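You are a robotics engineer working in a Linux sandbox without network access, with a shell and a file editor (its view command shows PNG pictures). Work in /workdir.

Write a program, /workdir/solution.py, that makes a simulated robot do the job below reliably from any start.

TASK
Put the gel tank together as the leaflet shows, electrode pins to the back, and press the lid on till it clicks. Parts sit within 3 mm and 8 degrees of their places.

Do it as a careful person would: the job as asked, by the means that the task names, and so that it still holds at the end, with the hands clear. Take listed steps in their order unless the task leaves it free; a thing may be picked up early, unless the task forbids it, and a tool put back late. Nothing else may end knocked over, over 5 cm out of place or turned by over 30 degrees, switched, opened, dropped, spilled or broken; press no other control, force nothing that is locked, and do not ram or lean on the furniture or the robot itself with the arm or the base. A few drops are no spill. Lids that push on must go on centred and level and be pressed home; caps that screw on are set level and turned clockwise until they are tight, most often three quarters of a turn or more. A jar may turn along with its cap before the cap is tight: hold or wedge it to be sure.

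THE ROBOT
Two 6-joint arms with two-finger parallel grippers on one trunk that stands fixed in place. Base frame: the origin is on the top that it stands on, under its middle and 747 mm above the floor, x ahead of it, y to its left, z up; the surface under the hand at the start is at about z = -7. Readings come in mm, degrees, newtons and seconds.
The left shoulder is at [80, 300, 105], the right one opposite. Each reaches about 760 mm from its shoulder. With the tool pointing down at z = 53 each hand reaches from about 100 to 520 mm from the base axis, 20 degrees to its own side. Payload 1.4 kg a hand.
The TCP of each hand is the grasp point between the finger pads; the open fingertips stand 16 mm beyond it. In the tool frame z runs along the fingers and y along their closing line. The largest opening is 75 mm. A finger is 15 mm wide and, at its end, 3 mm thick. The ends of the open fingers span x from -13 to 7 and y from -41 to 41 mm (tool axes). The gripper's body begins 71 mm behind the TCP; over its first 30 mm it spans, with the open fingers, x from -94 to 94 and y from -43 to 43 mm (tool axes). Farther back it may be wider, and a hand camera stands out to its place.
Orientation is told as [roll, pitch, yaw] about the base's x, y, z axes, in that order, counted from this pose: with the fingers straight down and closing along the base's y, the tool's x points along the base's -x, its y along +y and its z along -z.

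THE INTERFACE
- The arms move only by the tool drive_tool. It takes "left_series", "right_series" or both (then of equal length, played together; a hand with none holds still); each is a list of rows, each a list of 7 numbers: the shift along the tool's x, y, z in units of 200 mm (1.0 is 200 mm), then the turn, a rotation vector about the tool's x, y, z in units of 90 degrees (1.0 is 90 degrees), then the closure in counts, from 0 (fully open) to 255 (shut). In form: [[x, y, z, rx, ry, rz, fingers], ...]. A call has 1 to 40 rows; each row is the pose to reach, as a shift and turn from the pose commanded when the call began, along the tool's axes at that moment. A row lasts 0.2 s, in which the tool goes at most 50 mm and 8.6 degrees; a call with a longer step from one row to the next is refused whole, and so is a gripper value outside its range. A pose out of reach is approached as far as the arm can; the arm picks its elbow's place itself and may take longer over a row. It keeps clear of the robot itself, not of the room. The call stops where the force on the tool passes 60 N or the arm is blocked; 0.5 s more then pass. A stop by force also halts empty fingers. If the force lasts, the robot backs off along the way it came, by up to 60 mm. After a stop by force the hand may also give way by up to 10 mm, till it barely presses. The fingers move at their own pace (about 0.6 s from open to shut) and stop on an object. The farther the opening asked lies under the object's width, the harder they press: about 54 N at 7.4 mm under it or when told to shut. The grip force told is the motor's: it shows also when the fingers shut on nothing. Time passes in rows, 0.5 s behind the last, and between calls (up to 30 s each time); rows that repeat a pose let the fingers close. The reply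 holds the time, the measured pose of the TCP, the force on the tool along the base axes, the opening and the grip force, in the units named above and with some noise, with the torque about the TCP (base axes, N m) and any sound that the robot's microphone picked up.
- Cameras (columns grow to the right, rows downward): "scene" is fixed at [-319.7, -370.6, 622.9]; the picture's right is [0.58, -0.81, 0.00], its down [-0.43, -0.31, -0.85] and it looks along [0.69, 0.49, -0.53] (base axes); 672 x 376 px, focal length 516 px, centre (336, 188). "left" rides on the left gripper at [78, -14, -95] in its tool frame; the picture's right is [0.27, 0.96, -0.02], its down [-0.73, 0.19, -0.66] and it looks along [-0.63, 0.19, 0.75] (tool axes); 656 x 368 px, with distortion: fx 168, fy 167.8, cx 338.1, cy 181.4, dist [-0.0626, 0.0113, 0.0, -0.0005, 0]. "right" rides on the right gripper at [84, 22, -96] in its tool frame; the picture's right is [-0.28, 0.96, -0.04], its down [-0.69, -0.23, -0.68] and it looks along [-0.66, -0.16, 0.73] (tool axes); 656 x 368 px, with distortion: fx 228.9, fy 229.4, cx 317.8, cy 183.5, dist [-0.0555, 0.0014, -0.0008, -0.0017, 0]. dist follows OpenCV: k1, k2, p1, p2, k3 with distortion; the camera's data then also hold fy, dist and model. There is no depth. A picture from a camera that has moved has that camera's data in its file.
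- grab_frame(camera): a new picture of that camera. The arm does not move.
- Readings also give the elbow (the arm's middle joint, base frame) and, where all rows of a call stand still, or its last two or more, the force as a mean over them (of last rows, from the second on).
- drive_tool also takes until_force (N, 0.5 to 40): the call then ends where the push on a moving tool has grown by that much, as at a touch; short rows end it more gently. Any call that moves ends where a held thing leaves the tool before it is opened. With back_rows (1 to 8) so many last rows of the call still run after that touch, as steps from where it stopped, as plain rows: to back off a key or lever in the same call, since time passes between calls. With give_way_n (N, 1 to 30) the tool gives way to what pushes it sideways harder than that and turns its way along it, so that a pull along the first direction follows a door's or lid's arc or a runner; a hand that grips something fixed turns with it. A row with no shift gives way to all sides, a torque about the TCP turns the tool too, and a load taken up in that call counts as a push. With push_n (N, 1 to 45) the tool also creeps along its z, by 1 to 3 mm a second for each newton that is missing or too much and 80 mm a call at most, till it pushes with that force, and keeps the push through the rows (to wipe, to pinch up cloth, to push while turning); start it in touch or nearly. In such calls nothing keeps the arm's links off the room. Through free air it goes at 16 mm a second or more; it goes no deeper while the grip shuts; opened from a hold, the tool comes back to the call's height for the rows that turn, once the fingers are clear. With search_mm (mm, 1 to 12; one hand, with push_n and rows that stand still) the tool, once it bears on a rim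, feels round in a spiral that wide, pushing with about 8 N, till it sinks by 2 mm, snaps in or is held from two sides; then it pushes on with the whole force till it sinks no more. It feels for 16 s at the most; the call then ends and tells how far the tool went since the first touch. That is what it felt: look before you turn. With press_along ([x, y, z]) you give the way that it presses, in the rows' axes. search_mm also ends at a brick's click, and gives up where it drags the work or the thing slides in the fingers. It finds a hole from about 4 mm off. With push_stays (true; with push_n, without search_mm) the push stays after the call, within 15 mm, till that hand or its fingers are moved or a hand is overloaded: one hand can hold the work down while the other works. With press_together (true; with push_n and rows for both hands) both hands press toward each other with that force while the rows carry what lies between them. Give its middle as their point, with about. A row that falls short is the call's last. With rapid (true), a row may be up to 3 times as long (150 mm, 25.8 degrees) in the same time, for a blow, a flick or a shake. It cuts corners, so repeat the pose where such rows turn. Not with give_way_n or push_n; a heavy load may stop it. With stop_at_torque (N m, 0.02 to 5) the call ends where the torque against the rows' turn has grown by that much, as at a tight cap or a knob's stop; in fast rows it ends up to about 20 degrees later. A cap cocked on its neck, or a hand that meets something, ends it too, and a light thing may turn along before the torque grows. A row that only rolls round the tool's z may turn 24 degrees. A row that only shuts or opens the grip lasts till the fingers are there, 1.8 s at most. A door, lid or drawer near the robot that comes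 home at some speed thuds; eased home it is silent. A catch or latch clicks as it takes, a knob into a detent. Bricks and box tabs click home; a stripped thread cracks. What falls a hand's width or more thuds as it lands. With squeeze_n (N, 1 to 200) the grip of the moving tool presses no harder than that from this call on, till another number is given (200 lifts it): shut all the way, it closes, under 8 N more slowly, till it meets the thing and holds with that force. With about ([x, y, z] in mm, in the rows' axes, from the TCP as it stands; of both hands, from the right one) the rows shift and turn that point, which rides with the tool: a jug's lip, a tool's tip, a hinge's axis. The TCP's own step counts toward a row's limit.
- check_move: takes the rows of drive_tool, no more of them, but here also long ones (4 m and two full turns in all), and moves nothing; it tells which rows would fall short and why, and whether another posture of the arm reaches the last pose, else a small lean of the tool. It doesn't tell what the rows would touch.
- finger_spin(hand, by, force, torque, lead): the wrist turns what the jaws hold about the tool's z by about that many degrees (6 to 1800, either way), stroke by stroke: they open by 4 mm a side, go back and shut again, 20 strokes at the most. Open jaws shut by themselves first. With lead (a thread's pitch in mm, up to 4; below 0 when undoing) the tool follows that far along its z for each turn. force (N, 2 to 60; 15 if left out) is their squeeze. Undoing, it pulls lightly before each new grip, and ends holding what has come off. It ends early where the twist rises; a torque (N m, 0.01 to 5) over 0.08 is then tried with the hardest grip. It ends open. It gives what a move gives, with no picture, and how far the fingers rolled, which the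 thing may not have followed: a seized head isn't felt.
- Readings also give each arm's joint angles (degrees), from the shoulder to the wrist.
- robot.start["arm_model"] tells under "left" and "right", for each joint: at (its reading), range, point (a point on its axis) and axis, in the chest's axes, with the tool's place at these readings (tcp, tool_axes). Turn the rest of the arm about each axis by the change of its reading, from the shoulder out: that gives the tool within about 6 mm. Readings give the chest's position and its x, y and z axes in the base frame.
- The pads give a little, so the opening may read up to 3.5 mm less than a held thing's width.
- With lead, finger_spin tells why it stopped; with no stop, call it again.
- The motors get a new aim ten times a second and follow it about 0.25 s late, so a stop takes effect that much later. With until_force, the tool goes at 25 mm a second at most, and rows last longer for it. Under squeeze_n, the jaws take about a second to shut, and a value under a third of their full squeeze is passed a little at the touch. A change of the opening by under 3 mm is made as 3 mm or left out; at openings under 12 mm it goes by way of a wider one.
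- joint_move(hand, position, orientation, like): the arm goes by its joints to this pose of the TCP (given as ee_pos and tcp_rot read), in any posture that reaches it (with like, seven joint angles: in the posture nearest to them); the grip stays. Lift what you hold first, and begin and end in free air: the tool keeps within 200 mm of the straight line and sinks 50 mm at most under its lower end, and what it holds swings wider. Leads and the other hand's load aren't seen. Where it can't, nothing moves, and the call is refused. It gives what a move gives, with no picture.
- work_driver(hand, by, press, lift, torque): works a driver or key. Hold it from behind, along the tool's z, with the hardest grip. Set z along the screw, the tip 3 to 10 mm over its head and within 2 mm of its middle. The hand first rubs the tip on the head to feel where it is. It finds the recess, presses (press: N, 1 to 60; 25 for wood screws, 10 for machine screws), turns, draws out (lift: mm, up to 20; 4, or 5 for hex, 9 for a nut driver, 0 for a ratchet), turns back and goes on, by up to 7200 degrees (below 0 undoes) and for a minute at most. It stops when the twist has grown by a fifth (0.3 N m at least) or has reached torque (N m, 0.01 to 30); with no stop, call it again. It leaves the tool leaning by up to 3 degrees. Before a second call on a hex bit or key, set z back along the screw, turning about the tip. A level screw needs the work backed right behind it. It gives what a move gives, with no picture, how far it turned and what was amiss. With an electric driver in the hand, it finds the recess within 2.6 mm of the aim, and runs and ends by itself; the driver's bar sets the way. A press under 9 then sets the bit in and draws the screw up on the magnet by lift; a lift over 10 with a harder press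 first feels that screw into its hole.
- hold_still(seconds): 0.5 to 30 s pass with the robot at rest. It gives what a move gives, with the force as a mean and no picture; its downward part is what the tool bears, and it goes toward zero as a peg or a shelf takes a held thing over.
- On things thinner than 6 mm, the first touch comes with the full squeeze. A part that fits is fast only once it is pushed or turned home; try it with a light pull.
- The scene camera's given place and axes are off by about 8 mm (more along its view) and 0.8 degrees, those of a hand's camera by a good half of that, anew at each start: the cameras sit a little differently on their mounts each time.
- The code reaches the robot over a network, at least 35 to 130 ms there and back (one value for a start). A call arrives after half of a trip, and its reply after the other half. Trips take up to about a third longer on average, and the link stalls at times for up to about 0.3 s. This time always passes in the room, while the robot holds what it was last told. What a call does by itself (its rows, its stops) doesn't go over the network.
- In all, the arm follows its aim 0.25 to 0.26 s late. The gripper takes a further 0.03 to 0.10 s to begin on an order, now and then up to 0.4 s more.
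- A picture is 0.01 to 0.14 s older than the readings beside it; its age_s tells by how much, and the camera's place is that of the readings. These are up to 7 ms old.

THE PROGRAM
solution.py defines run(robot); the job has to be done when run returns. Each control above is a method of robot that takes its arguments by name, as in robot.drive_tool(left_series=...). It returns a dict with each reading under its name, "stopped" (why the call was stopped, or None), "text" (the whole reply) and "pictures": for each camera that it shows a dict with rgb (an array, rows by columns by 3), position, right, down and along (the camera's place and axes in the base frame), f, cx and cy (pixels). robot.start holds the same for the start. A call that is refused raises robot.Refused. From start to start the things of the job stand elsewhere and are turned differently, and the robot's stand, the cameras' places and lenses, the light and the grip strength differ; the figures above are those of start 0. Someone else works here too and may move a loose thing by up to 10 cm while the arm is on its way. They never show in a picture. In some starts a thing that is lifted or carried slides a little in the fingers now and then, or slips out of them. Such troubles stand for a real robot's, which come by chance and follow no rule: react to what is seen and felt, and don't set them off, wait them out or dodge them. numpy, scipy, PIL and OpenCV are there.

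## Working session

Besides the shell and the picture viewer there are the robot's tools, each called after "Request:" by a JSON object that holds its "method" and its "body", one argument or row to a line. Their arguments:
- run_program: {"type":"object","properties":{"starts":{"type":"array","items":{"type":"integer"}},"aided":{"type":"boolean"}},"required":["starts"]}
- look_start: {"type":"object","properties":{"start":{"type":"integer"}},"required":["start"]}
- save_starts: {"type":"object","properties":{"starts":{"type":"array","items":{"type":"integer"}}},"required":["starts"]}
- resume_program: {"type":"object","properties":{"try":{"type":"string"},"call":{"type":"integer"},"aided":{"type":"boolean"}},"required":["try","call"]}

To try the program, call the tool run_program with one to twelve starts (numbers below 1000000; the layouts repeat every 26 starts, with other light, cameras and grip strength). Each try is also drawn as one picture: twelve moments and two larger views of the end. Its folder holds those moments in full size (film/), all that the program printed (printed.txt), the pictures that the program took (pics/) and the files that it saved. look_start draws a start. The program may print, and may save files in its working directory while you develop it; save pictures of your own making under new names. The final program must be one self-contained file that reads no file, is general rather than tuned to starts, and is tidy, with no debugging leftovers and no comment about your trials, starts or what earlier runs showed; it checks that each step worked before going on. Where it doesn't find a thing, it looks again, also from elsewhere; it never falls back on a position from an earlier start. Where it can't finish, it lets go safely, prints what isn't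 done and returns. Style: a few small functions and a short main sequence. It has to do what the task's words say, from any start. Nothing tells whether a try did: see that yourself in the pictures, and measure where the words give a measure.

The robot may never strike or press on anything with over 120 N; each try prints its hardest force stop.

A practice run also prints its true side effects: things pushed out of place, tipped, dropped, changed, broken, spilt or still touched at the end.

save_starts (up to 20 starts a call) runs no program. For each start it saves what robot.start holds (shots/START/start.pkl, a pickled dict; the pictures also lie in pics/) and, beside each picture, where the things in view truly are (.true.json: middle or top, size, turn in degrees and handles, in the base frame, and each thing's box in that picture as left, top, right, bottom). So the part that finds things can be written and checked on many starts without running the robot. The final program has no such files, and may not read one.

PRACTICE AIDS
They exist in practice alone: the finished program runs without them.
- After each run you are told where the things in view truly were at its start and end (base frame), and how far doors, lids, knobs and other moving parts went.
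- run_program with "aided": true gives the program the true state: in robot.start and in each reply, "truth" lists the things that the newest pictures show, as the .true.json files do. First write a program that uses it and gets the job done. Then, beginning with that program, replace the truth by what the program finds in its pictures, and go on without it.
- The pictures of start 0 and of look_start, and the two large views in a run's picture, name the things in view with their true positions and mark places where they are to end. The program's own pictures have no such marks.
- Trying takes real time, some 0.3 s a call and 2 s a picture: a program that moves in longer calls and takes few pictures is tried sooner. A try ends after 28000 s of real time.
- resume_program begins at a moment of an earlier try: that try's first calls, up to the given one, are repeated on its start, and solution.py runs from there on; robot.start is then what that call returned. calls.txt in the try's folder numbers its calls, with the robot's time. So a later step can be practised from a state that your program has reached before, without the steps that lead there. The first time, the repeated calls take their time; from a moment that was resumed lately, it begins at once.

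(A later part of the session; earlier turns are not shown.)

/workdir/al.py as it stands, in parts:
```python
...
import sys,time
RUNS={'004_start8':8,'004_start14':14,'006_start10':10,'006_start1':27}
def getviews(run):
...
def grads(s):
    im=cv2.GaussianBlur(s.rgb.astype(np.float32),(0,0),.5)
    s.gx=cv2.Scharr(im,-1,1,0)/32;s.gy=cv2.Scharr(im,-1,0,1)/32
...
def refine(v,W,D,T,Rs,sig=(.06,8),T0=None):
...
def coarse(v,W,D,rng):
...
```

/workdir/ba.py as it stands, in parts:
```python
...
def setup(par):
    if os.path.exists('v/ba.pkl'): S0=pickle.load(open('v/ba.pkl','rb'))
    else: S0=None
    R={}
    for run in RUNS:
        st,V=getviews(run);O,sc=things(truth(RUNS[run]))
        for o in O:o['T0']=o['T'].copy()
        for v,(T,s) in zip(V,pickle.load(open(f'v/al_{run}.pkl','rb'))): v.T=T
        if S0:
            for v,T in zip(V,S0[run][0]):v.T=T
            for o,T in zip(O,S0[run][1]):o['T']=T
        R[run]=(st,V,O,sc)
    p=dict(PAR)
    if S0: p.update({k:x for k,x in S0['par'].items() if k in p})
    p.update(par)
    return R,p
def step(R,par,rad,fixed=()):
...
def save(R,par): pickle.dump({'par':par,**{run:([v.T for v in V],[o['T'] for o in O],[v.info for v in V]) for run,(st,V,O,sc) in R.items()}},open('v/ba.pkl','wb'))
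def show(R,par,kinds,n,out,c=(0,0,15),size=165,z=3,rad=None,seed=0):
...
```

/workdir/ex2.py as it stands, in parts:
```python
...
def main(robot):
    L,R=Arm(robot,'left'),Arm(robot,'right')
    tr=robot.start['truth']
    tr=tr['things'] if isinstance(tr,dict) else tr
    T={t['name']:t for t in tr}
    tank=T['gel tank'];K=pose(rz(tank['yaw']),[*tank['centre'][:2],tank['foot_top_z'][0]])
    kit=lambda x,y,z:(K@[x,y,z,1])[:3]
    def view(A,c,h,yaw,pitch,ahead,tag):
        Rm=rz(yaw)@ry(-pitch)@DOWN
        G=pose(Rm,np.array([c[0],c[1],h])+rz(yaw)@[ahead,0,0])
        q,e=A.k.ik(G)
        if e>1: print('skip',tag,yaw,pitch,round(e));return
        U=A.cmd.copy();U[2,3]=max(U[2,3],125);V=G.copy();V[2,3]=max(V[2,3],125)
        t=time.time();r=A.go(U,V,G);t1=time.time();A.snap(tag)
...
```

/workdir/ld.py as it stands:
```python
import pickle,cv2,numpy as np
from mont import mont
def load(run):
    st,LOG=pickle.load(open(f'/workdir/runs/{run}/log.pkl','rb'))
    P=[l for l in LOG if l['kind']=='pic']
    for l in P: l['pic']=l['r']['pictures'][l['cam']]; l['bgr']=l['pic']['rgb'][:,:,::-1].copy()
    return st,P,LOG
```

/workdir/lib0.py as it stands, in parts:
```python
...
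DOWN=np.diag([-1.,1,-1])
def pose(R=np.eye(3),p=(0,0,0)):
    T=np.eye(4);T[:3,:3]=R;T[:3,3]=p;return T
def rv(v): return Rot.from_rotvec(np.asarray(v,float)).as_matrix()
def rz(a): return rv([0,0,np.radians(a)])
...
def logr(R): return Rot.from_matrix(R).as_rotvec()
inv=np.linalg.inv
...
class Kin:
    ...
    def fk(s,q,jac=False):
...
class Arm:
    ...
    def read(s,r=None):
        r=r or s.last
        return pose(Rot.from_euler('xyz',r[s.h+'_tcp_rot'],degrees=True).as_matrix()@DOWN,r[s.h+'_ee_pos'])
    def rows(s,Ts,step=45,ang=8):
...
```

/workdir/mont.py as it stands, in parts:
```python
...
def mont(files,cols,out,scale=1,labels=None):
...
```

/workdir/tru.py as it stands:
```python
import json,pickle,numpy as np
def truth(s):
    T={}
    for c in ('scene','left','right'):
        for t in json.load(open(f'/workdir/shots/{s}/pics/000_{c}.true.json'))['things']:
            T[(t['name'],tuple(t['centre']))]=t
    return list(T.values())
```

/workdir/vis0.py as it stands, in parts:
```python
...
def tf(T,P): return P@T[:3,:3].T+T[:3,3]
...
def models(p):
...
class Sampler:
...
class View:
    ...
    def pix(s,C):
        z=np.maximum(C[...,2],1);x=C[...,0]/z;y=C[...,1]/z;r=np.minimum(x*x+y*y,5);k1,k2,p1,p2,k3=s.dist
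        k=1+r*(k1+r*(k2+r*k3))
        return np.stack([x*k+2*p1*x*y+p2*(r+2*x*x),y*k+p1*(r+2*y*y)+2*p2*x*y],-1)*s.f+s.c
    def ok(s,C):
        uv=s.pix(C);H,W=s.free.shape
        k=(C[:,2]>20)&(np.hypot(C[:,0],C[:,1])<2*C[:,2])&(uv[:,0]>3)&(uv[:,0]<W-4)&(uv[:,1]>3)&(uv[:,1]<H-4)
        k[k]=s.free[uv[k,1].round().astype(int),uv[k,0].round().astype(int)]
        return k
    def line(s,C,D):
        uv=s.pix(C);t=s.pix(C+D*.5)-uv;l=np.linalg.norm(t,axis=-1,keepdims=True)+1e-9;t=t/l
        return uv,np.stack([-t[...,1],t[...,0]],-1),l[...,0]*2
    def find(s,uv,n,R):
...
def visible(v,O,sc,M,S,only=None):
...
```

View /workdir/v/a.png

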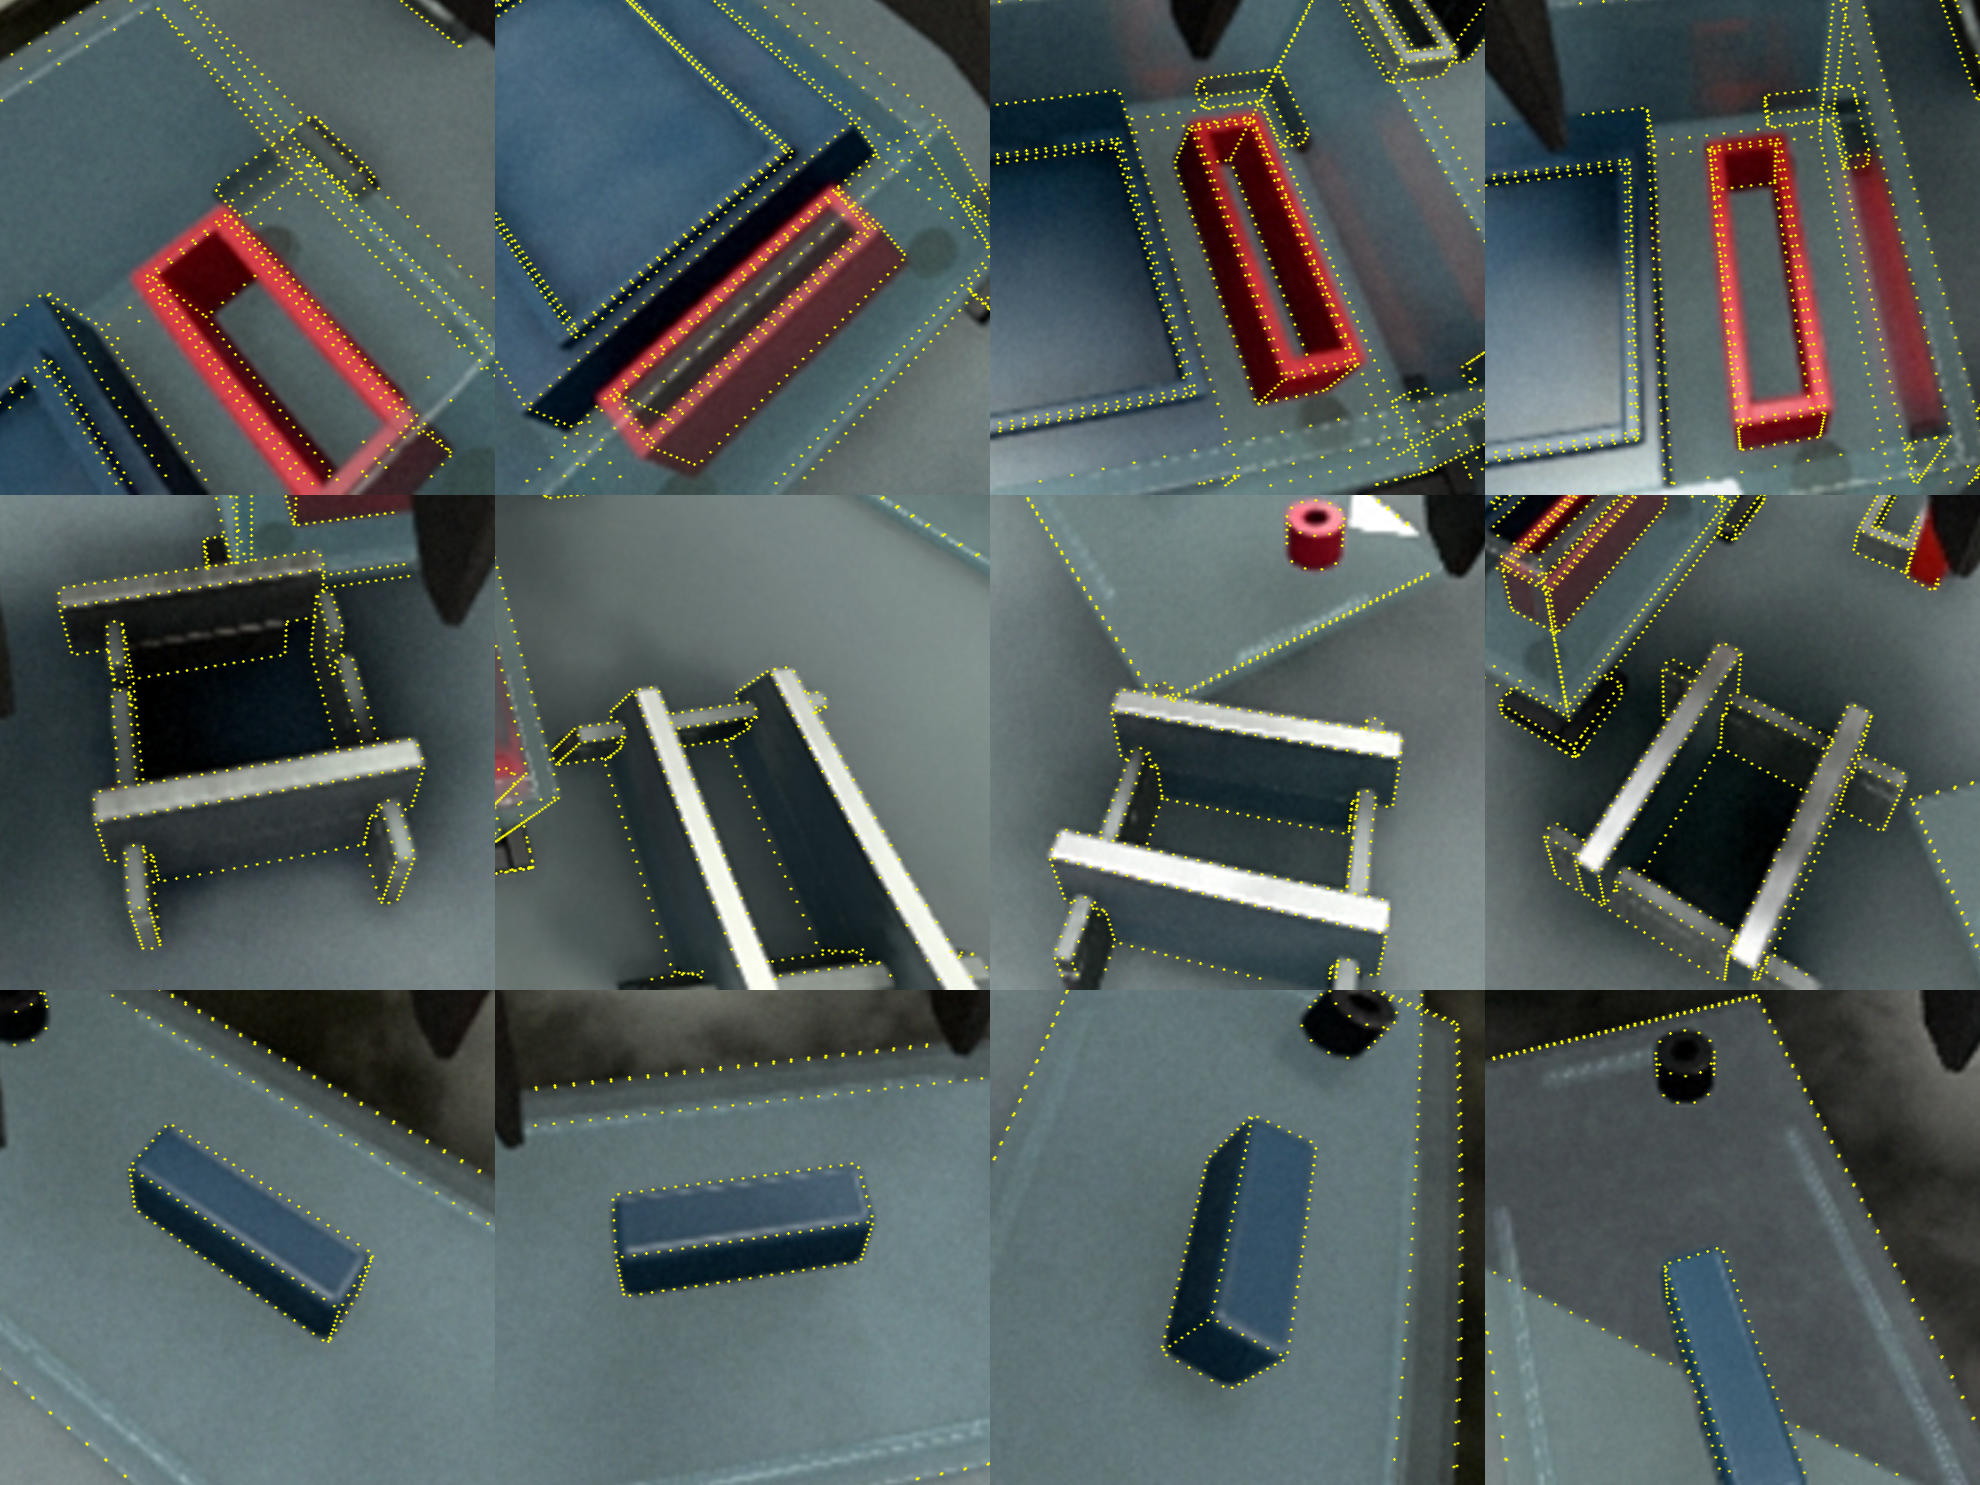

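```bash
cd /workdir; cat > ba2.py <<'E'
from ba import *
R,par=setup(dict(six=6.2,siy=28.7,st=4,sz=27,fz=6,pz=25,rz=28,rix=60.7,riy=28.7,rt=4,ez=56,rzn=18,gb=20,cb=20,lz0=8,lz1=13,wt=4,py=48.5,bx=121,by=53.5,bt=6,blx=26,bly=26,epr=2))
M=models(par);S={k:Sampler(m) for k,m in M.items()};rng=np.random.default_rng(0)
for run,(st,V,O,sc) in R.items():
    for v in V:
        grads(v);vis=visible(v,O,sc,M,S);kk=[~S[O[x[0]]['k']].clear[x[1]] for x in vis]
        W=np.vstack([x[3][k] for x,k in zip(vis,kk)]);D=np.vstack([x[4][k] for x,k in zip(vis,kk)])
        v.T,s=max([coarse(v,W,D,rng),refine(v,W,D,v.T,[4,3,2])],key=lambda r:r[1]);v.gx=v.gy=None
for rad in [4,4,3,3]: step(R,par,rad,fixed=('six','siy','st','rix','riy','rt','wt'))
for rad in [2,2,2]: step(R,par,rad)
save(R,par);print({k:round(x,1) for k,x in par.items()})
show(R,par,[('tank',(85,0,24)),('tank',(-85,0,24)),('tray',(0,0,20))],4,'v/a.png')
E
time python3 ba2.py
```

```text
4 0.483; 4 0.498; 3 0.511; 3 0.518; 2 0.527; 2 0.533; 2 0.539; {'hx': 175.3, 'hy': 85.3, 'hix': 6.2, 'hiy': 28.7, 'ht': 3.7, 'hz': 11.6, 'gx': 175.2, 'gy': -60.3, 'gl': 33.9, 'gn': 18.0, 'cx': -270.2, 'cy': -30.2, 'cl': 48.5, 'cn': 33.0, 'ryi': 24.2, 'ryo': 27.9, 'rzn': 17.8, 'rw': 7.6, 'bx': 120.4, 'by': 53.0, 'bt': 6.5, 'bz': 6.8, 'blx': 26.3, 'bly': 26.5, 'sx': 92.1, 'six': 6.1, 'siy': 28.7, 'st': 3.7, 'sz': 29.8, 'fz': 8.8, 'px': 67.9, 'py': 47.4, 'pz': 26.1, 'rix': 60.7, 'riy': 28.7, 'rt': 4.0, 'rz': 27.0, 'wt': 4.5, 'tyi': 24.2, 'tzn': 18.1, 'tf': 4.6, 'tn1': 26.0, 'tn2': 52.1, 'tw': 7.3, 'ez': 55.8, 'epy': 18.1, 'epr': 1.7, 'gb': 19.0, 'gw': 22.7, 'cb': 20.0, 'cw': 21.0, 'pt': 3.0, 'lhx': 27.3, 'lhy': 7.1, 'lz0': 7.4, 'lz1': 12.5, 'lsx': 92.2, 'lsy': 18.1, 'lsr': 8.9, 'lsz': 26.4, 'lsi': 3.5}
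real	2m53.190s
user	3m36.793s
sys	0m5.627s
```

View /workdir/v/a.png

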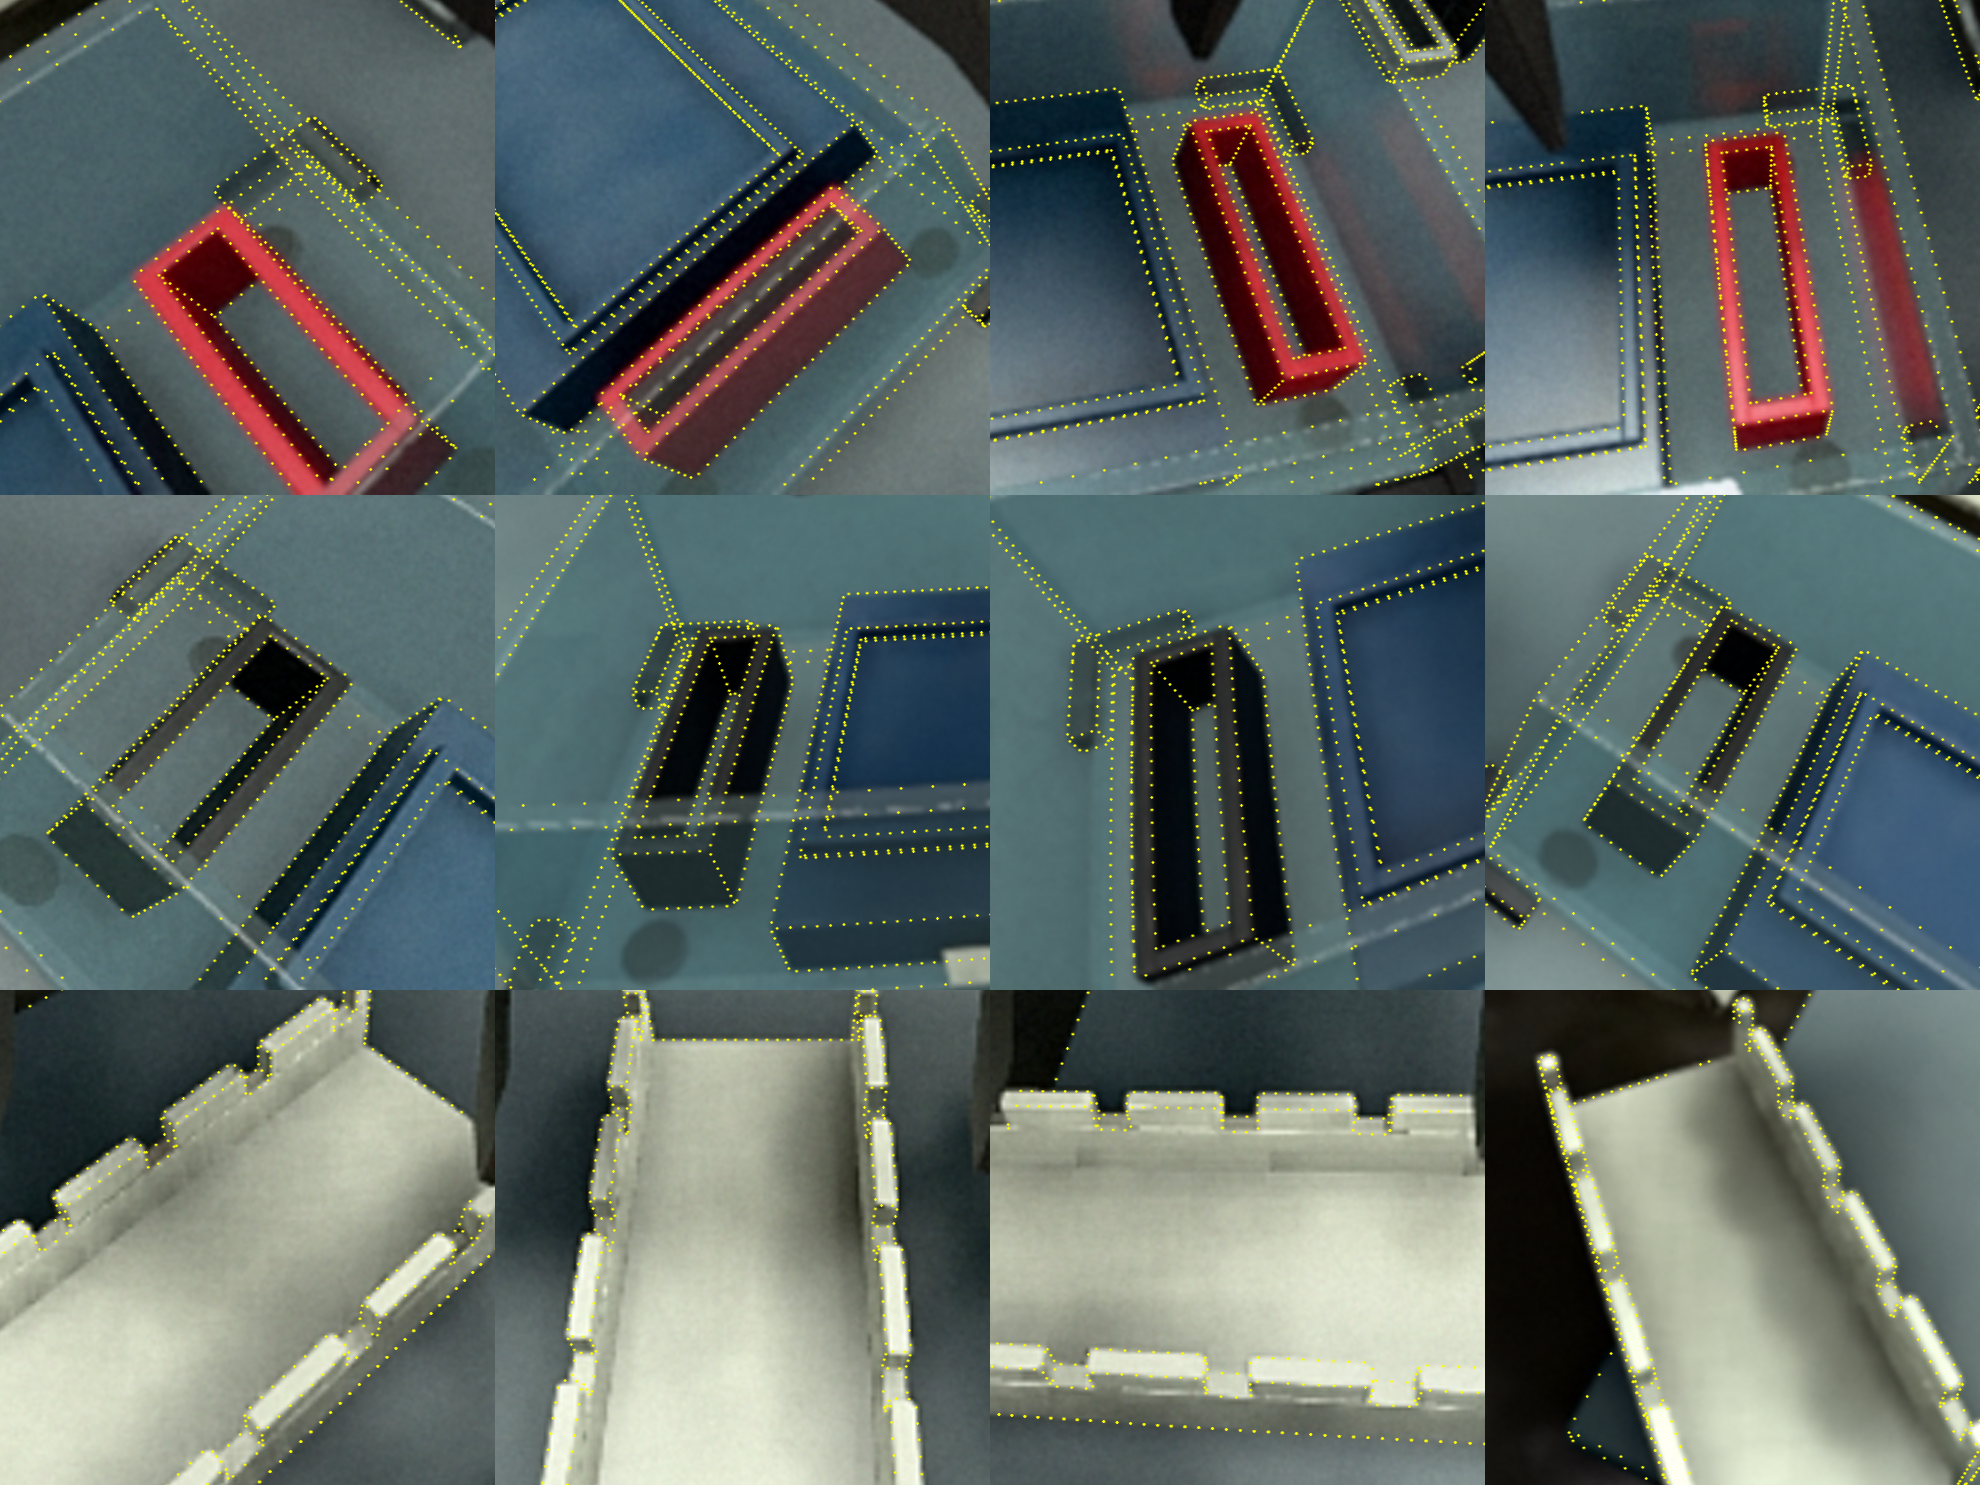

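```bash
cd /workdir
python3 ba.py "[2,2,1.5,1.5,1.5]" "dict(rz=29,wt=5,fz=8,tf=4)"
cat > am.py <<'E'
from ba import *
np.set_printoptions(precision=2,suppress=True,linewidth=200)
R,par=setup({});D={}
S0=pickle.load(open('v/ba.pkl','rb'))
for run,(st,V,O,sc) in R.items():
    for v,i in zip(V,S0[run][2]): v.info=i
    for h in('left','right'):
        D[run,h]=(st,[dict(q=v.l['q'],qp=v.l['qp'],read=v.l['read'],T0=v.T0,T=v.T,info=v.info,tag=v.l['tag']) for v in V if v.l['h']==h])
    print(run,[(o['k'],(inv(O[[x['k'] for x in O].index('board')]['T'])@o['T'])[:3,3]/sc) for o in O if o['k'] in('tank',)])
pickle.dump(D,open('v/am.pkl','wb'))
for key in [('004_start14','left'),('004_start8','right')]:
    st,V=D[key];print(key)
    for v in V[:14]:
        M=inv(v['read'])@v['T0'];X=v['T']@inv(M);az=rz(np.degrees(v['q'][0])*(-1 if key[1]=='left' else 1))
        print(np.degrees(v['q']).round(),az.T@(X[:3,3]-v['read'][:3,3]),az.T@np.degrees(logr(X[:3,:3]@v['read'][:3,:3].T)),np.sqrt(np.diag(inv(v['info'])))[3:])
E
python3 am.py
```

```text
2 0.532; 2 0.539; 1.5 0.545; 1.5 0.546; 1.5 0.546; {'hx': 175.3, 'hy': 85.3, 'hix': 6.2, 'hiy': 28.7, 'ht': 3.7, 'hz': 11.6, 'gx': 175.2, 'gy': -60.3, 'gl': 33.9, 'gn': 18.0, 'cx': -270.2, 'cy': -30.1, 'cl': 48.4, 'cn': 33.0, 'ryi': 24.2, 'ryo': 27.9, 'rzn': 17.7, 'rw': 7.6, 'bx': 120.3, 'by': 52.9, 'bt': 6.6, 'bz': 6.8, 'blx': 26.3, 'bly': 26.6, 'sx': 92.2, 'six': 6.1, 'siy': 28.6, 'st': 3.7, 'sz': 29.9, 'fz': 9.0, 'px': 68.0, 'py': 47.4, 'pz': 26.0, 'rix': 61.3, 'riy': 29.3, 'rt': 3.0, 'rz': 30.2, 'wt': 4.8, 'tyi': 24.2, 'tzn': 18.1, 'tf': 4.6, 'tn1': 26.0, 'tn2': 52.2, 'tw': 7.3, 'ez': 55.8, 'epy': 18.0, 'epr': 1.7, 'gb': 19.0, 'gw': 22.5, 'cb': 19.8, 'cw': 21.0, 'pt': 3.0, 'lhx': 27.3, 'lhy': 7.1, 'lz0': 7.4, 'lz1': 12.5, 'lsx': 92.2, 'lsy':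 18.1, 'lsr': 8.9, 'lsz': 26.4, 'lsi': 3.5}
004_start8 [('tank', array([-0.14, -0.11, -0.  ]))]
004_start14 [('tank', array([-0.16, -0.13,  0.  ]))]
006_start10 [('tank', array([-0.05, -0.15,  0.  ]))]
006_start1 [('tank', array([-0.08, -0.13, -0.  ]))]
('004_start14', 'left')
[ 62.  26.  57.  82. 103.  40.] [1.83 5.88 0.75] [ 1.88  0.63 -1.97] [0.21 0.24 0.12]
[26. 19. 91. 69. 90. 26.] [ 3.37  7.44 -0.25] [ 1.35 -0.18 -2.35] [0.15 0.18 0.11]
[ 32.  20.  91.  69.  90. -12.] [ 8.1   4.36 -0.05] [ 1.49 -0.31 -2.27] [0.13 0.15 0.09]
[ 37.  16.  97.  67.  90. -53.] [10.05 -1.22  0.74] [ 1.57 -0.4  -2.17] [0.18 0.12 0.09]
[ 22.  13. 100.  67.  90.  67.] [-3.22  6.73 -0.26] [ 1.15 -0.1  -2.35] [0.21 0.25 0.12]
[ 22.   7. 107.  66.  90. 101.] [-7.27  3.05 -0.03] [ 0.95 -0.32 -2.34] [0.19 0.23 0.1 ]
[19. 37. 68. 75. 90. 20.] [ 4.29  7.3  -0.17] [ 1.18 -0.26 -2.24] [0.33 0.33 0.15]
[ 24.  37.  69.  75.  90. -20.] [ 8.77  3.96 -0.71] [ 1.47 -0.39 -2.13] [0.14 0.14 0.12]
[ 28.  30.  79.  71.  90. -62.] [ 9.57 -2.52  0.41] [ 1.48 -0.57 -2.16] [0.16 0.14 0.1 ]
[15. 31. 78. 72. 90. 60.] [-2.38  6.71 -0.81] [ 1.09 -0.18 -2.42] [0.22 0.23 0.12]
[43. 19. 84. 77. 90. 43.] [ 1.25  7.68 -1.53] [ 1.51 -0.06 -2.18] [0.22 0.26 0.1 ]
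[48. 22. 79. 78. 90.  4.] [ 7.62  5.81 -0.91] [ 1.7  -0.08 -2.11] [0.15 0.22 0.08]
[ 54.  20.  83.  77.  90. -36.] [11.15  1.06 -0.23] [ 1.65 -0.03 -2.01] [0.25 0.2  0.13]
[40. 12. 94. 75. 90. 85.] [-5.37  4.25 -1.44] [ 1.33 -0.24 -2.49] [0.23 0.2  0.11]
('004_start8', 'right')
[31. 32. 67. 81. 90. 31.] [-1.94  3.51  5.86] [ 0.04  2.38 -1.96] [0.12 0.17 0.08]
[37. 34. 65. 81. 90. -8.] [-7.55  0.8   5.99] [-0.25  2.5  -2.  ] [0.13 0.21 0.07]
[ 42.  29.  73.  79.  90. -47.] [-11.09  -4.8    6.68] [-0.67  2.69 -1.94] [0.23 0.24 0.12]
[ 44.  21.  84.  75.  90. -85.] [-10.64 -10.31   6.44] [-0.88  2.49 -1.78] [0.17 0.3  0.12]
[28. 26. 78. 77. 90. 62.] [2.73 3.95 5.62] [ 0.11  2.26 -1.81] [0.17 0.23 0.15]
[39. -8. 97. 72. 96. 18.] [-7.92  5.1   1.97] [ 0.54  2.37 -1.82] [0.21 0.31 0.16]
[23. 21. 84. 74. 90. 22.] [-3.08  5.69  7.17] [-0.    2.25 -1.74] [0.14 0.2  0.1 ]
[ 33.  19.  88.  73.  90. -46.] [-10.91  -3.58   7.03] [-0.44  2.41 -1.98] [0.24 0.19 0.1 ]
[ 15.   2. 112.  66.  90.  15.] [-4.09  6.06  7.48] [-0.01  2.13 -1.87] [0.15 0.22 0.1 ]
[ 22.   1. 113.  66.  90. -22.] [-8.51  1.3   7.52] [-0.23  2.26 -2.02] [0.12 0.19 0.07]
[ 29.  -4. 119.  65.  90. -61.] [-11.02  -4.92   7.23] [-0.42  2.22 -2.04] [0.22 0.21 0.15]
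[  8.  -3. 117.  65.  90.  53.] [1.84 7.14 7.03] [ 0.33  1.94 -1.78] [0.18 0.19 0.1 ]
[  6.  -9. 122.  66.  90.  86.] [5.81 4.33 6.5 ] [ 0.55  1.74 -1.77] [0.22 0.3  0.15]
[-8. 12. 98. 69. 90. -8.] [-6.78  8.6   7.9 ] [ 0.05  1.96 -2.11] [0.36 0.37 0.31]
```

```bash
cd /workdir; cat > am2.py <<'E'
from vis0 import *
import pickle
np.set_printoptions(precision=2,suppress=True,linewidth=200)
D=pickle.load(open('v/am.pkl','rb'))
def feats(k,v):
    T,Jm=k.fk(v['q'],True);Jm=Jm*np.pi/180;q=v['q'];R=T[:3,:3];p=T[:3,3];d=200*np.pi/180
    F={}
    F['mount']=(np.block([[R,0*R],[0*R,R*d]]),[6]*3+[1]*3)
    F['base']=(np.block([[np.eye(3),np.cross(np.eye(3),p-[350,0,0]).T*np.pi/180],[0*R,np.eye(3)*d]]),[.5]*3+[.01,.01,.3])
    F['base2']=(np.block([[np.eye(3),np.cross(np.eye(3),p-k.pt[0]).T*np.pi/180],[0*R,np.eye(3)*d]]),[5]*3+[1,1,1])
    F['off']=(Jm,[2]*6)
    F['gain']=(Jm*(q-k.at),[1]*6)
    F['quad']=(Jm*(q-k.at)**2,[1]*6)
    c=p+R@[-44,0,-110];Jc=Jm[:3]+np.cross(Jm[3:].T/200,c-p).T
    F['grav']=(Jm*Jc[2]/3,[1]*6)
    F['back']=(Jm*np.tanh(np.degrees(q-v['qp'])),[.5]*6)
    return F
for use in (['mount','base','off'],['mount','base','off','base2'],['mount','base','off','grav'],['mount','base','off','gain'],['mount','base','off','back'],['mount','base','off','gain','grav'],['mount','base','off','gain','grav','back'],['mount','base','off','gain','quad','grav','back','base2']):
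    print(use)
    for key,(st,V) in D.items():
        if len(V)<30: continue
        k=Kin(st,key[1]);A=[];y=[];Wt=[]
        for v in V:
            M=inv(v['read'])@v['T0'];X=v['T']@inv(M);F=feats(k,v)
            if np.sqrt(np.diag(inv(v['info'])))[3:].max()>.4: continue
            y.append(np.r_[X[:3,3]-v['read'][:3,3],200*logr(X[:3,:3]@v['read'][:3,:3].T)]);A.append(np.hstack([F[u][0] for u in use]))
        s=np.concatenate([F[u][1] for u in use]);A=np.vstack(A);y=np.concatenate(y)
        x=np.linalg.solve(A.T@A/.1+np.diag(1/s**2),A.T@y/.1);r=(y-A@x).reshape(-1,6)
        print('  ',len(r),r.std(0),x[12:] if len(use) in(3,5,6) else '')
E
python3 am2.py
```

```text
['mount', 'base', 'off']
   31 [0.64 0.66 1.12 0.95 0.66 0.57] [-0.88  0.26  0.64 -0.16 -1.52 -0.01]
   13 [0.46 0.75 0.37 0.34 0.26 0.41] [-1.84  0.22  0.23  2.53 -1.75  2.14]
   29 [0.53 0.56 1.06 0.52 0.45 0.51] [ 1.4   0.02 -0.48 -3.49 -0.38  3.8 ]
   31 [0.42 0.52 0.72 0.77 0.36 0.43] [ 0.93 -0.22  0.04 -2.11  0.65  0.65]
['mount', 'base', 'off', 'base2']
   31 [0.55 0.57 0.31 0.48 0.54 0.44] 
   13 [0.33 0.65 0.23 0.17 0.23 0.4 ] 
   29 [0.48 0.55 0.29 0.5  0.3  0.48] 
   31 [0.39 0.52 0.33 0.32 0.37 0.44] 
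['mount', 'base', 'off', 'grav']
   31 [0.64 0.56 0.91 0.67 0.37 0.58] 
   13 [0.47 0.78 0.22 0.31 0.3  0.41] 
   29 [0.56 0.68 0.72 0.33 0.57 0.51] 
   31 [0.43 0.55 0.54 0.67 0.39 0.45] 
['mount', 'base', 'off', 'gain']
   31 [0.61 0.53 1.06 0.66 0.35 0.58] 
   13 [0.39 0.67 0.27 0.27 0.29 0.5 ] 
   29 [0.55 0.57 0.8  0.35 0.65 0.65] 
   31 [0.43 0.52 0.59 0.67 0.36 0.49] 
['mount', 'base', 'off', 'back']
   31 [0.47 0.43 1.09 0.95 0.65 0.46] 
   13 [0.29 0.32 0.41 0.31 0.26 0.25] 
   29 [0.4  0.51 0.99 0.49 0.45 0.35] 
   31 [0.31 0.31 0.69 0.76 0.37 0.29] 
['mount', 'base', 'off', 'gain', 'grav']
   31 [0.59 0.55 0.91 0.64 0.38 0.58] [-1.03 -1.17 -1.14  0.74 -1.46  0.    0.23  0.02  0.11 -0.41 -0.5   0.02  0.   -0.48 -0.83 -0.6  -0.23  0.  ]
   13 [0.33 0.67 0.21 0.28 0.26 0.49] [-1.39  2.45 -1.58  2.97 -1.73  2.   -0.73  0.94  0.89  0.88 -0.47  0.04  0.    0.63 -0.43 -0.89 -0.16 -0.  ]
   29 [0.54 0.57 0.74 0.33 0.63 0.67] [ 0.96 -1.62 -0.52 -2.89 -0.27  3.91  0.67  0.34 -0.4  -2.43 -0.73  0.12  0.   -0.33 -0.28  2.11 -0.44 -0.  ]
   31 [0.41 0.52 0.54 0.66 0.39 0.49] [ 0.77 -2.08  0.43 -1.56  0.68  0.71  0.22 -0.29 -0.01 -0.85 -0.51 -0.01  0.   -0.69  0.38 -0.08 -0.29 -0.  ]
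['mount', 'base', 'off', 'gain', 'grav', 'back']
   31 [0.46 0.4  0.89 0.66 0.37 0.42] [-1.02 -1.26 -0.61  0.52 -1.44  0.02  0.25 -0.06  0.1  -0.17 -0.68  0.    0.   -0.53 -0.64 -0.8  -0.19  0.   -0.11 -0.02  0.01 -0.01 -0.02  0.03]
   13 [0.2  0.23 0.2  0.24 0.24 0.41] [-1.54  2.25 -1.33  2.9  -1.71  2.   -0.51  0.59  0.87  0.73 -0.31 -0.01  0.    0.51 -0.26 -0.86 -0.18 -0.   -0.13  0.03  0.01  0.05 -0.04  0.01]
   29 [0.41 0.55 0.71 0.36 0.63 0.51] [ 0.86 -1.97  0.59 -3.04 -0.25  3.91  0.77  0.05 -0.61 -2.33 -0.81  0.15  0.   -0.47  0.25  2.15 -0.36 -0.   -0.11  0.01  0.07 -0.02 -0.03 -0.04]
   31 [0.33 0.31 0.53 0.65 0.4  0.36] [ 0.74 -2.37  0.85 -1.73  0.69  0.68  0.31 -0.54 -0.09 -0.68 -0.66  0.03  0.   -0.81  0.52 -0.22 -0.3  -0.   -0.1   0.03  0.05 -0.01  0.03 -0.02]
['mount', 'base', 'off', 'gain', 'quad', 'grav', 'back', 'base2']
   31 [0.29 0.35 0.22 0.22 0.23 0.29] 
   13 [0.14 0.14 0.11 0.13 0.16 0.13] 
   29 [0.29 0.41 0.24 0.35 0.26 0.26] 
   31 [0.24 0.28 0.21 0.17 0.32 0.26] 
```

```bash
cd /workdir
cat > fg.py <<'E'
from al import *
import glob
np.set_printoptions(precision=2,suppress=True,linewidth=200)
p=np.array([5.5,2.3, 8,7,-11, 10,22,-50, 11, -5,-53, 16.])
def pts(p,w):
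    x0,t0,x1,t1,z1,x2,t2,z2,x3,xf,xg,zt=p;P=[];D=[];O=[]
    for s in(-1,1):
        for a,b,n in(((x0,t0,14),(x1,t1,z1),12),((x1,t1,z1),(x2,t2,z2),16),((x2,t2,z2),(x3,t2,z2-7),4),((x0,0,zt),(x0,t0,zt),2),((xg,0,-45),(xf,0,16),20)):
            a=np.array(a,float);b=np.array(b,float);a[1]=s*(a[1]+w);b[1]=s*(b[1]+w)
            f=(np.arange(n)[:,None]+.5)/n;P.append(a+f*(b-a));D.append(np.tile(s*(b-a)/np.linalg.norm(b-a),(n,1)))
    return np.vstack(P),np.vstack(D)
V=[]
for f in sorted(glob.glob('shots/*/start.pkl')):
    st=pickle.load(open(f,'rb'))
    for h in('left','right'):
        v=View(st['pictures'][h]);T=pose(Rot.from_euler('xyz',st[h+'_tcp_rot'],degrees=True).as_matrix()@DOWN,st[h+'_ee_pos']);v.T0=inv(T)@v.T0
        P,D=pts(p,37.5);I=inv(v.T0);uv,n,_=v.line(tf(I,P),D@I[:3,:3].T)
        g=cv2.GaussianBlur(np.log(v.rgb.mean(2)+15).astype(np.float32),(0,0),1)
        G=np.stack(np.meshgrid(*[np.arange(-10,10.1,1)]*3),-1).reshape(-1,3)
        u=v.pix(tf(I,P[None]-G[:,None]))
        f=lambda o:cv2.remap(g,(u+o*n).astype(np.float32),None,1,borderMode=cv2.BORDER_REPLICATE)
        s=np.tanh((f(2)-f(-2))*4).mean(1)
        if not V: sg=1 if s.max()>-s.min() else -1;print(sg)
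        v.T=v.T0.copy();v.T[:3,3]+=G[(sg*s).argmax()];v.s=(sg*s).max();V.append(v)
print(np.array([v.s for v in V]));V=[v for v in V if v.s>.55]
NP=len(p)
for rad in(4,4,3,3,2,2,2,2,2,2):
    N=NP+6*len(V);H=np.zeros((N,N));g=np.zeros(N);H[range(NP),range(NP)]+=.3;P,D=pts(p,37.5);dP=[(pts(p+e*.01,37.5)[0]-P)*100 for e in np.eye(NP)];rs=[]
    for i,v in enumerate(V):
        I=inv(v.T);C=tf(I,P);uv,n,_=v.line(C,D@I[:3,:3].T);off,w=v.find(uv,n,rad);w=w*v.ok(C)/(1+(off/(rad*.3))**2)**2*4;rs.append(off)
        gc=np.stack([((v.pix(C+e*.01)-uv)*n).sum(1)*100 for e in np.eye(3)],1);go=gc@I[:3,:3]
        Jm=np.c_[np.array([(d*go).sum(1) for d in dP]).T,-np.cross(C,gc),-gc];ix=np.r_[:NP,NP+6*i+np.arange(6)]
        H[np.ix_(ix,ix)]+=Jm.T@(Jm*w[:,None]);g[ix]+=Jm.T@(w*off)
        E=I@v.T0;W=np.repeat([1/.007**2,1/9],3);H[ix[NP:],ix[NP:]]+=W;g[ix[NP:]]+=W*np.r_[logr(E[:3,:3]),E[:3,3]]
    d=np.linalg.solve(H,g);p=p+d[:NP]
    for i,v in enumerate(V): x=d[NP+6*i:];v.T=v.T@pose(rv(x[:3]),x[3:6])
print(p,np.sqrt(np.diag(inv(H)))[:NP+6]);print(np.median(rs,0))
E=np.array([np.r_[np.degrees(logr((inv(v.T0)@v.T)[:3,:3])),(inv(v.T0)@v.T)[:3,3]] for v in V]);print(E.mean(0),E.std(0),np.abs(E).max(0))
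ims=[]
for s in range(26):
    st=pickle.load(open(f'shots/{s}/start.pkl','rb'));t=[t for t in truth(s) if 'leaflet' in t['name']][0]
    T=pose(rz(t['yaw']),[*t['centre'][:2],t['foot_top_z'][0]]);a=np.radians(62)
    X,Y=np.meshgrid(np.arange(-250,0),np.arange(170,-30,-1));Pw=tf(T,np.stack([X,-96+Y*np.cos(a),Y*np.sin(a)],-1))
    v=View(st['pictures']['left']);ims.append(cv2.remap(v.rgb[:,:,::-1],v.pix(tf(inv(v.T),Pw)).astype(np.float32),None,cv2.INTER_CUBIC))
from ba import setup
R,par=setup({})
for run,i in(('004_start8',15),('004_start14',19)):
    v=R[run][1][i];t=[t for t in truth(RUNS[run]) if 'leaflet' in t['name']][0];T=pose(rz(t['yaw']),[*t['centre'][:2],t['foot_top_z'][0]])
    X,Y=np.meshgrid(np.arange(-250,250,2),np.arange(350,-50,-2));Pw=tf(T,np.stack([X,-96+Y*np.cos(a),Y*np.sin(a)],-1))
    im=cv2.remap(v.rgb[:,:,::-1],v.pix(tf(inv(v.T),Pw)).astype(np.float32),None,cv2.INTER_CUBIC);cv2.rectangle(im,(20,26),(230,175),(0,0,255));ims.append(im)
mont(ims,7,'v/a.png',1,list(range(28)))
E
python3 fg.py
```

```text
-1
[0.82 0.38 0.53 0.6  0.51 0.72 0.75 0.78 0.72 0.85 0.74 0.67 0.72 0.65 0.53 0.5  0.81 0.56 0.53 0.62 0.83 0.68 0.76 0.8  0.67 0.65 0.81 0.6  0.54 0.77 0.66 0.67 0.67 0.64 0.83 0.62 0.6  0.79 0.84
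 0.5  0.63 0.75 0.65 0.69 0.64 0.68 0.57 0.73 0.52 0.73 0.58 0.7  0.55 0.66 0.49 0.6  0.77 0.65 0.77 0.57 0.77 0.44 0.7  0.69]
[  8.32   1.47  10.02   5.89 -16.8   11.45  21.62 -57.93  11.38  -4.48 -46.34  11.37] [0.4  0.12 0.38 0.08 0.43 0.4  0.15 0.41 0.4  0.45 0.44 0.4  0.   0.   0.   0.63 0.46 0.43]
[-2.5   0.02 -0.06 -0.01 -0.    0.02  0.01 -0.01  0.01  0.03 -0.   -0.08 -0.09 -0.08 -0.11 -0.17 -0.04 -0.02 -0.04 -0.09 -0.21 -0.05 -0.08 -0.07 -0.04  0.06  0.1  -0.04 -0.04 -0.11 -0.07 -0.13 -0.16
 -0.26  0.24  0.31  0.14  0.15  0.01 -0.03 -0.04 -0.14 -0.08 -0.11 -0.14 -0.18 -0.35 -0.4  -0.32 -0.27 -0.07  0.04  0.15  0.6  -2.5   0.05 -0.07 -0.05 -0.03 -0.03 -0.    0.01  0.01  0.04  0.1  -0.04
 -0.06  0.02 -0.    0.03  0.04  0.07  0.02  0.04  0.01  0.   -0.04 -0.01 -0.04  0.06  0.09 -0.05 -0.07 -0.1  -0.06 -0.07 -0.11 -0.09  0.55  0.38  0.27  0.26  0.15  0.11 -0.   -0.05 -0.04 -0.14 -0.13
 -0.23 -0.32 -0.39 -0.21 -0.19  0.14  0.11  0.05  0.37]
[ 0.07 -0.03 -0.02  0.47  0.14  0.09] [0.27 0.25 0.41 2.41 2.99 4.92] [ 0.69  0.7   0.87  6.43  8.89 10.82]
```

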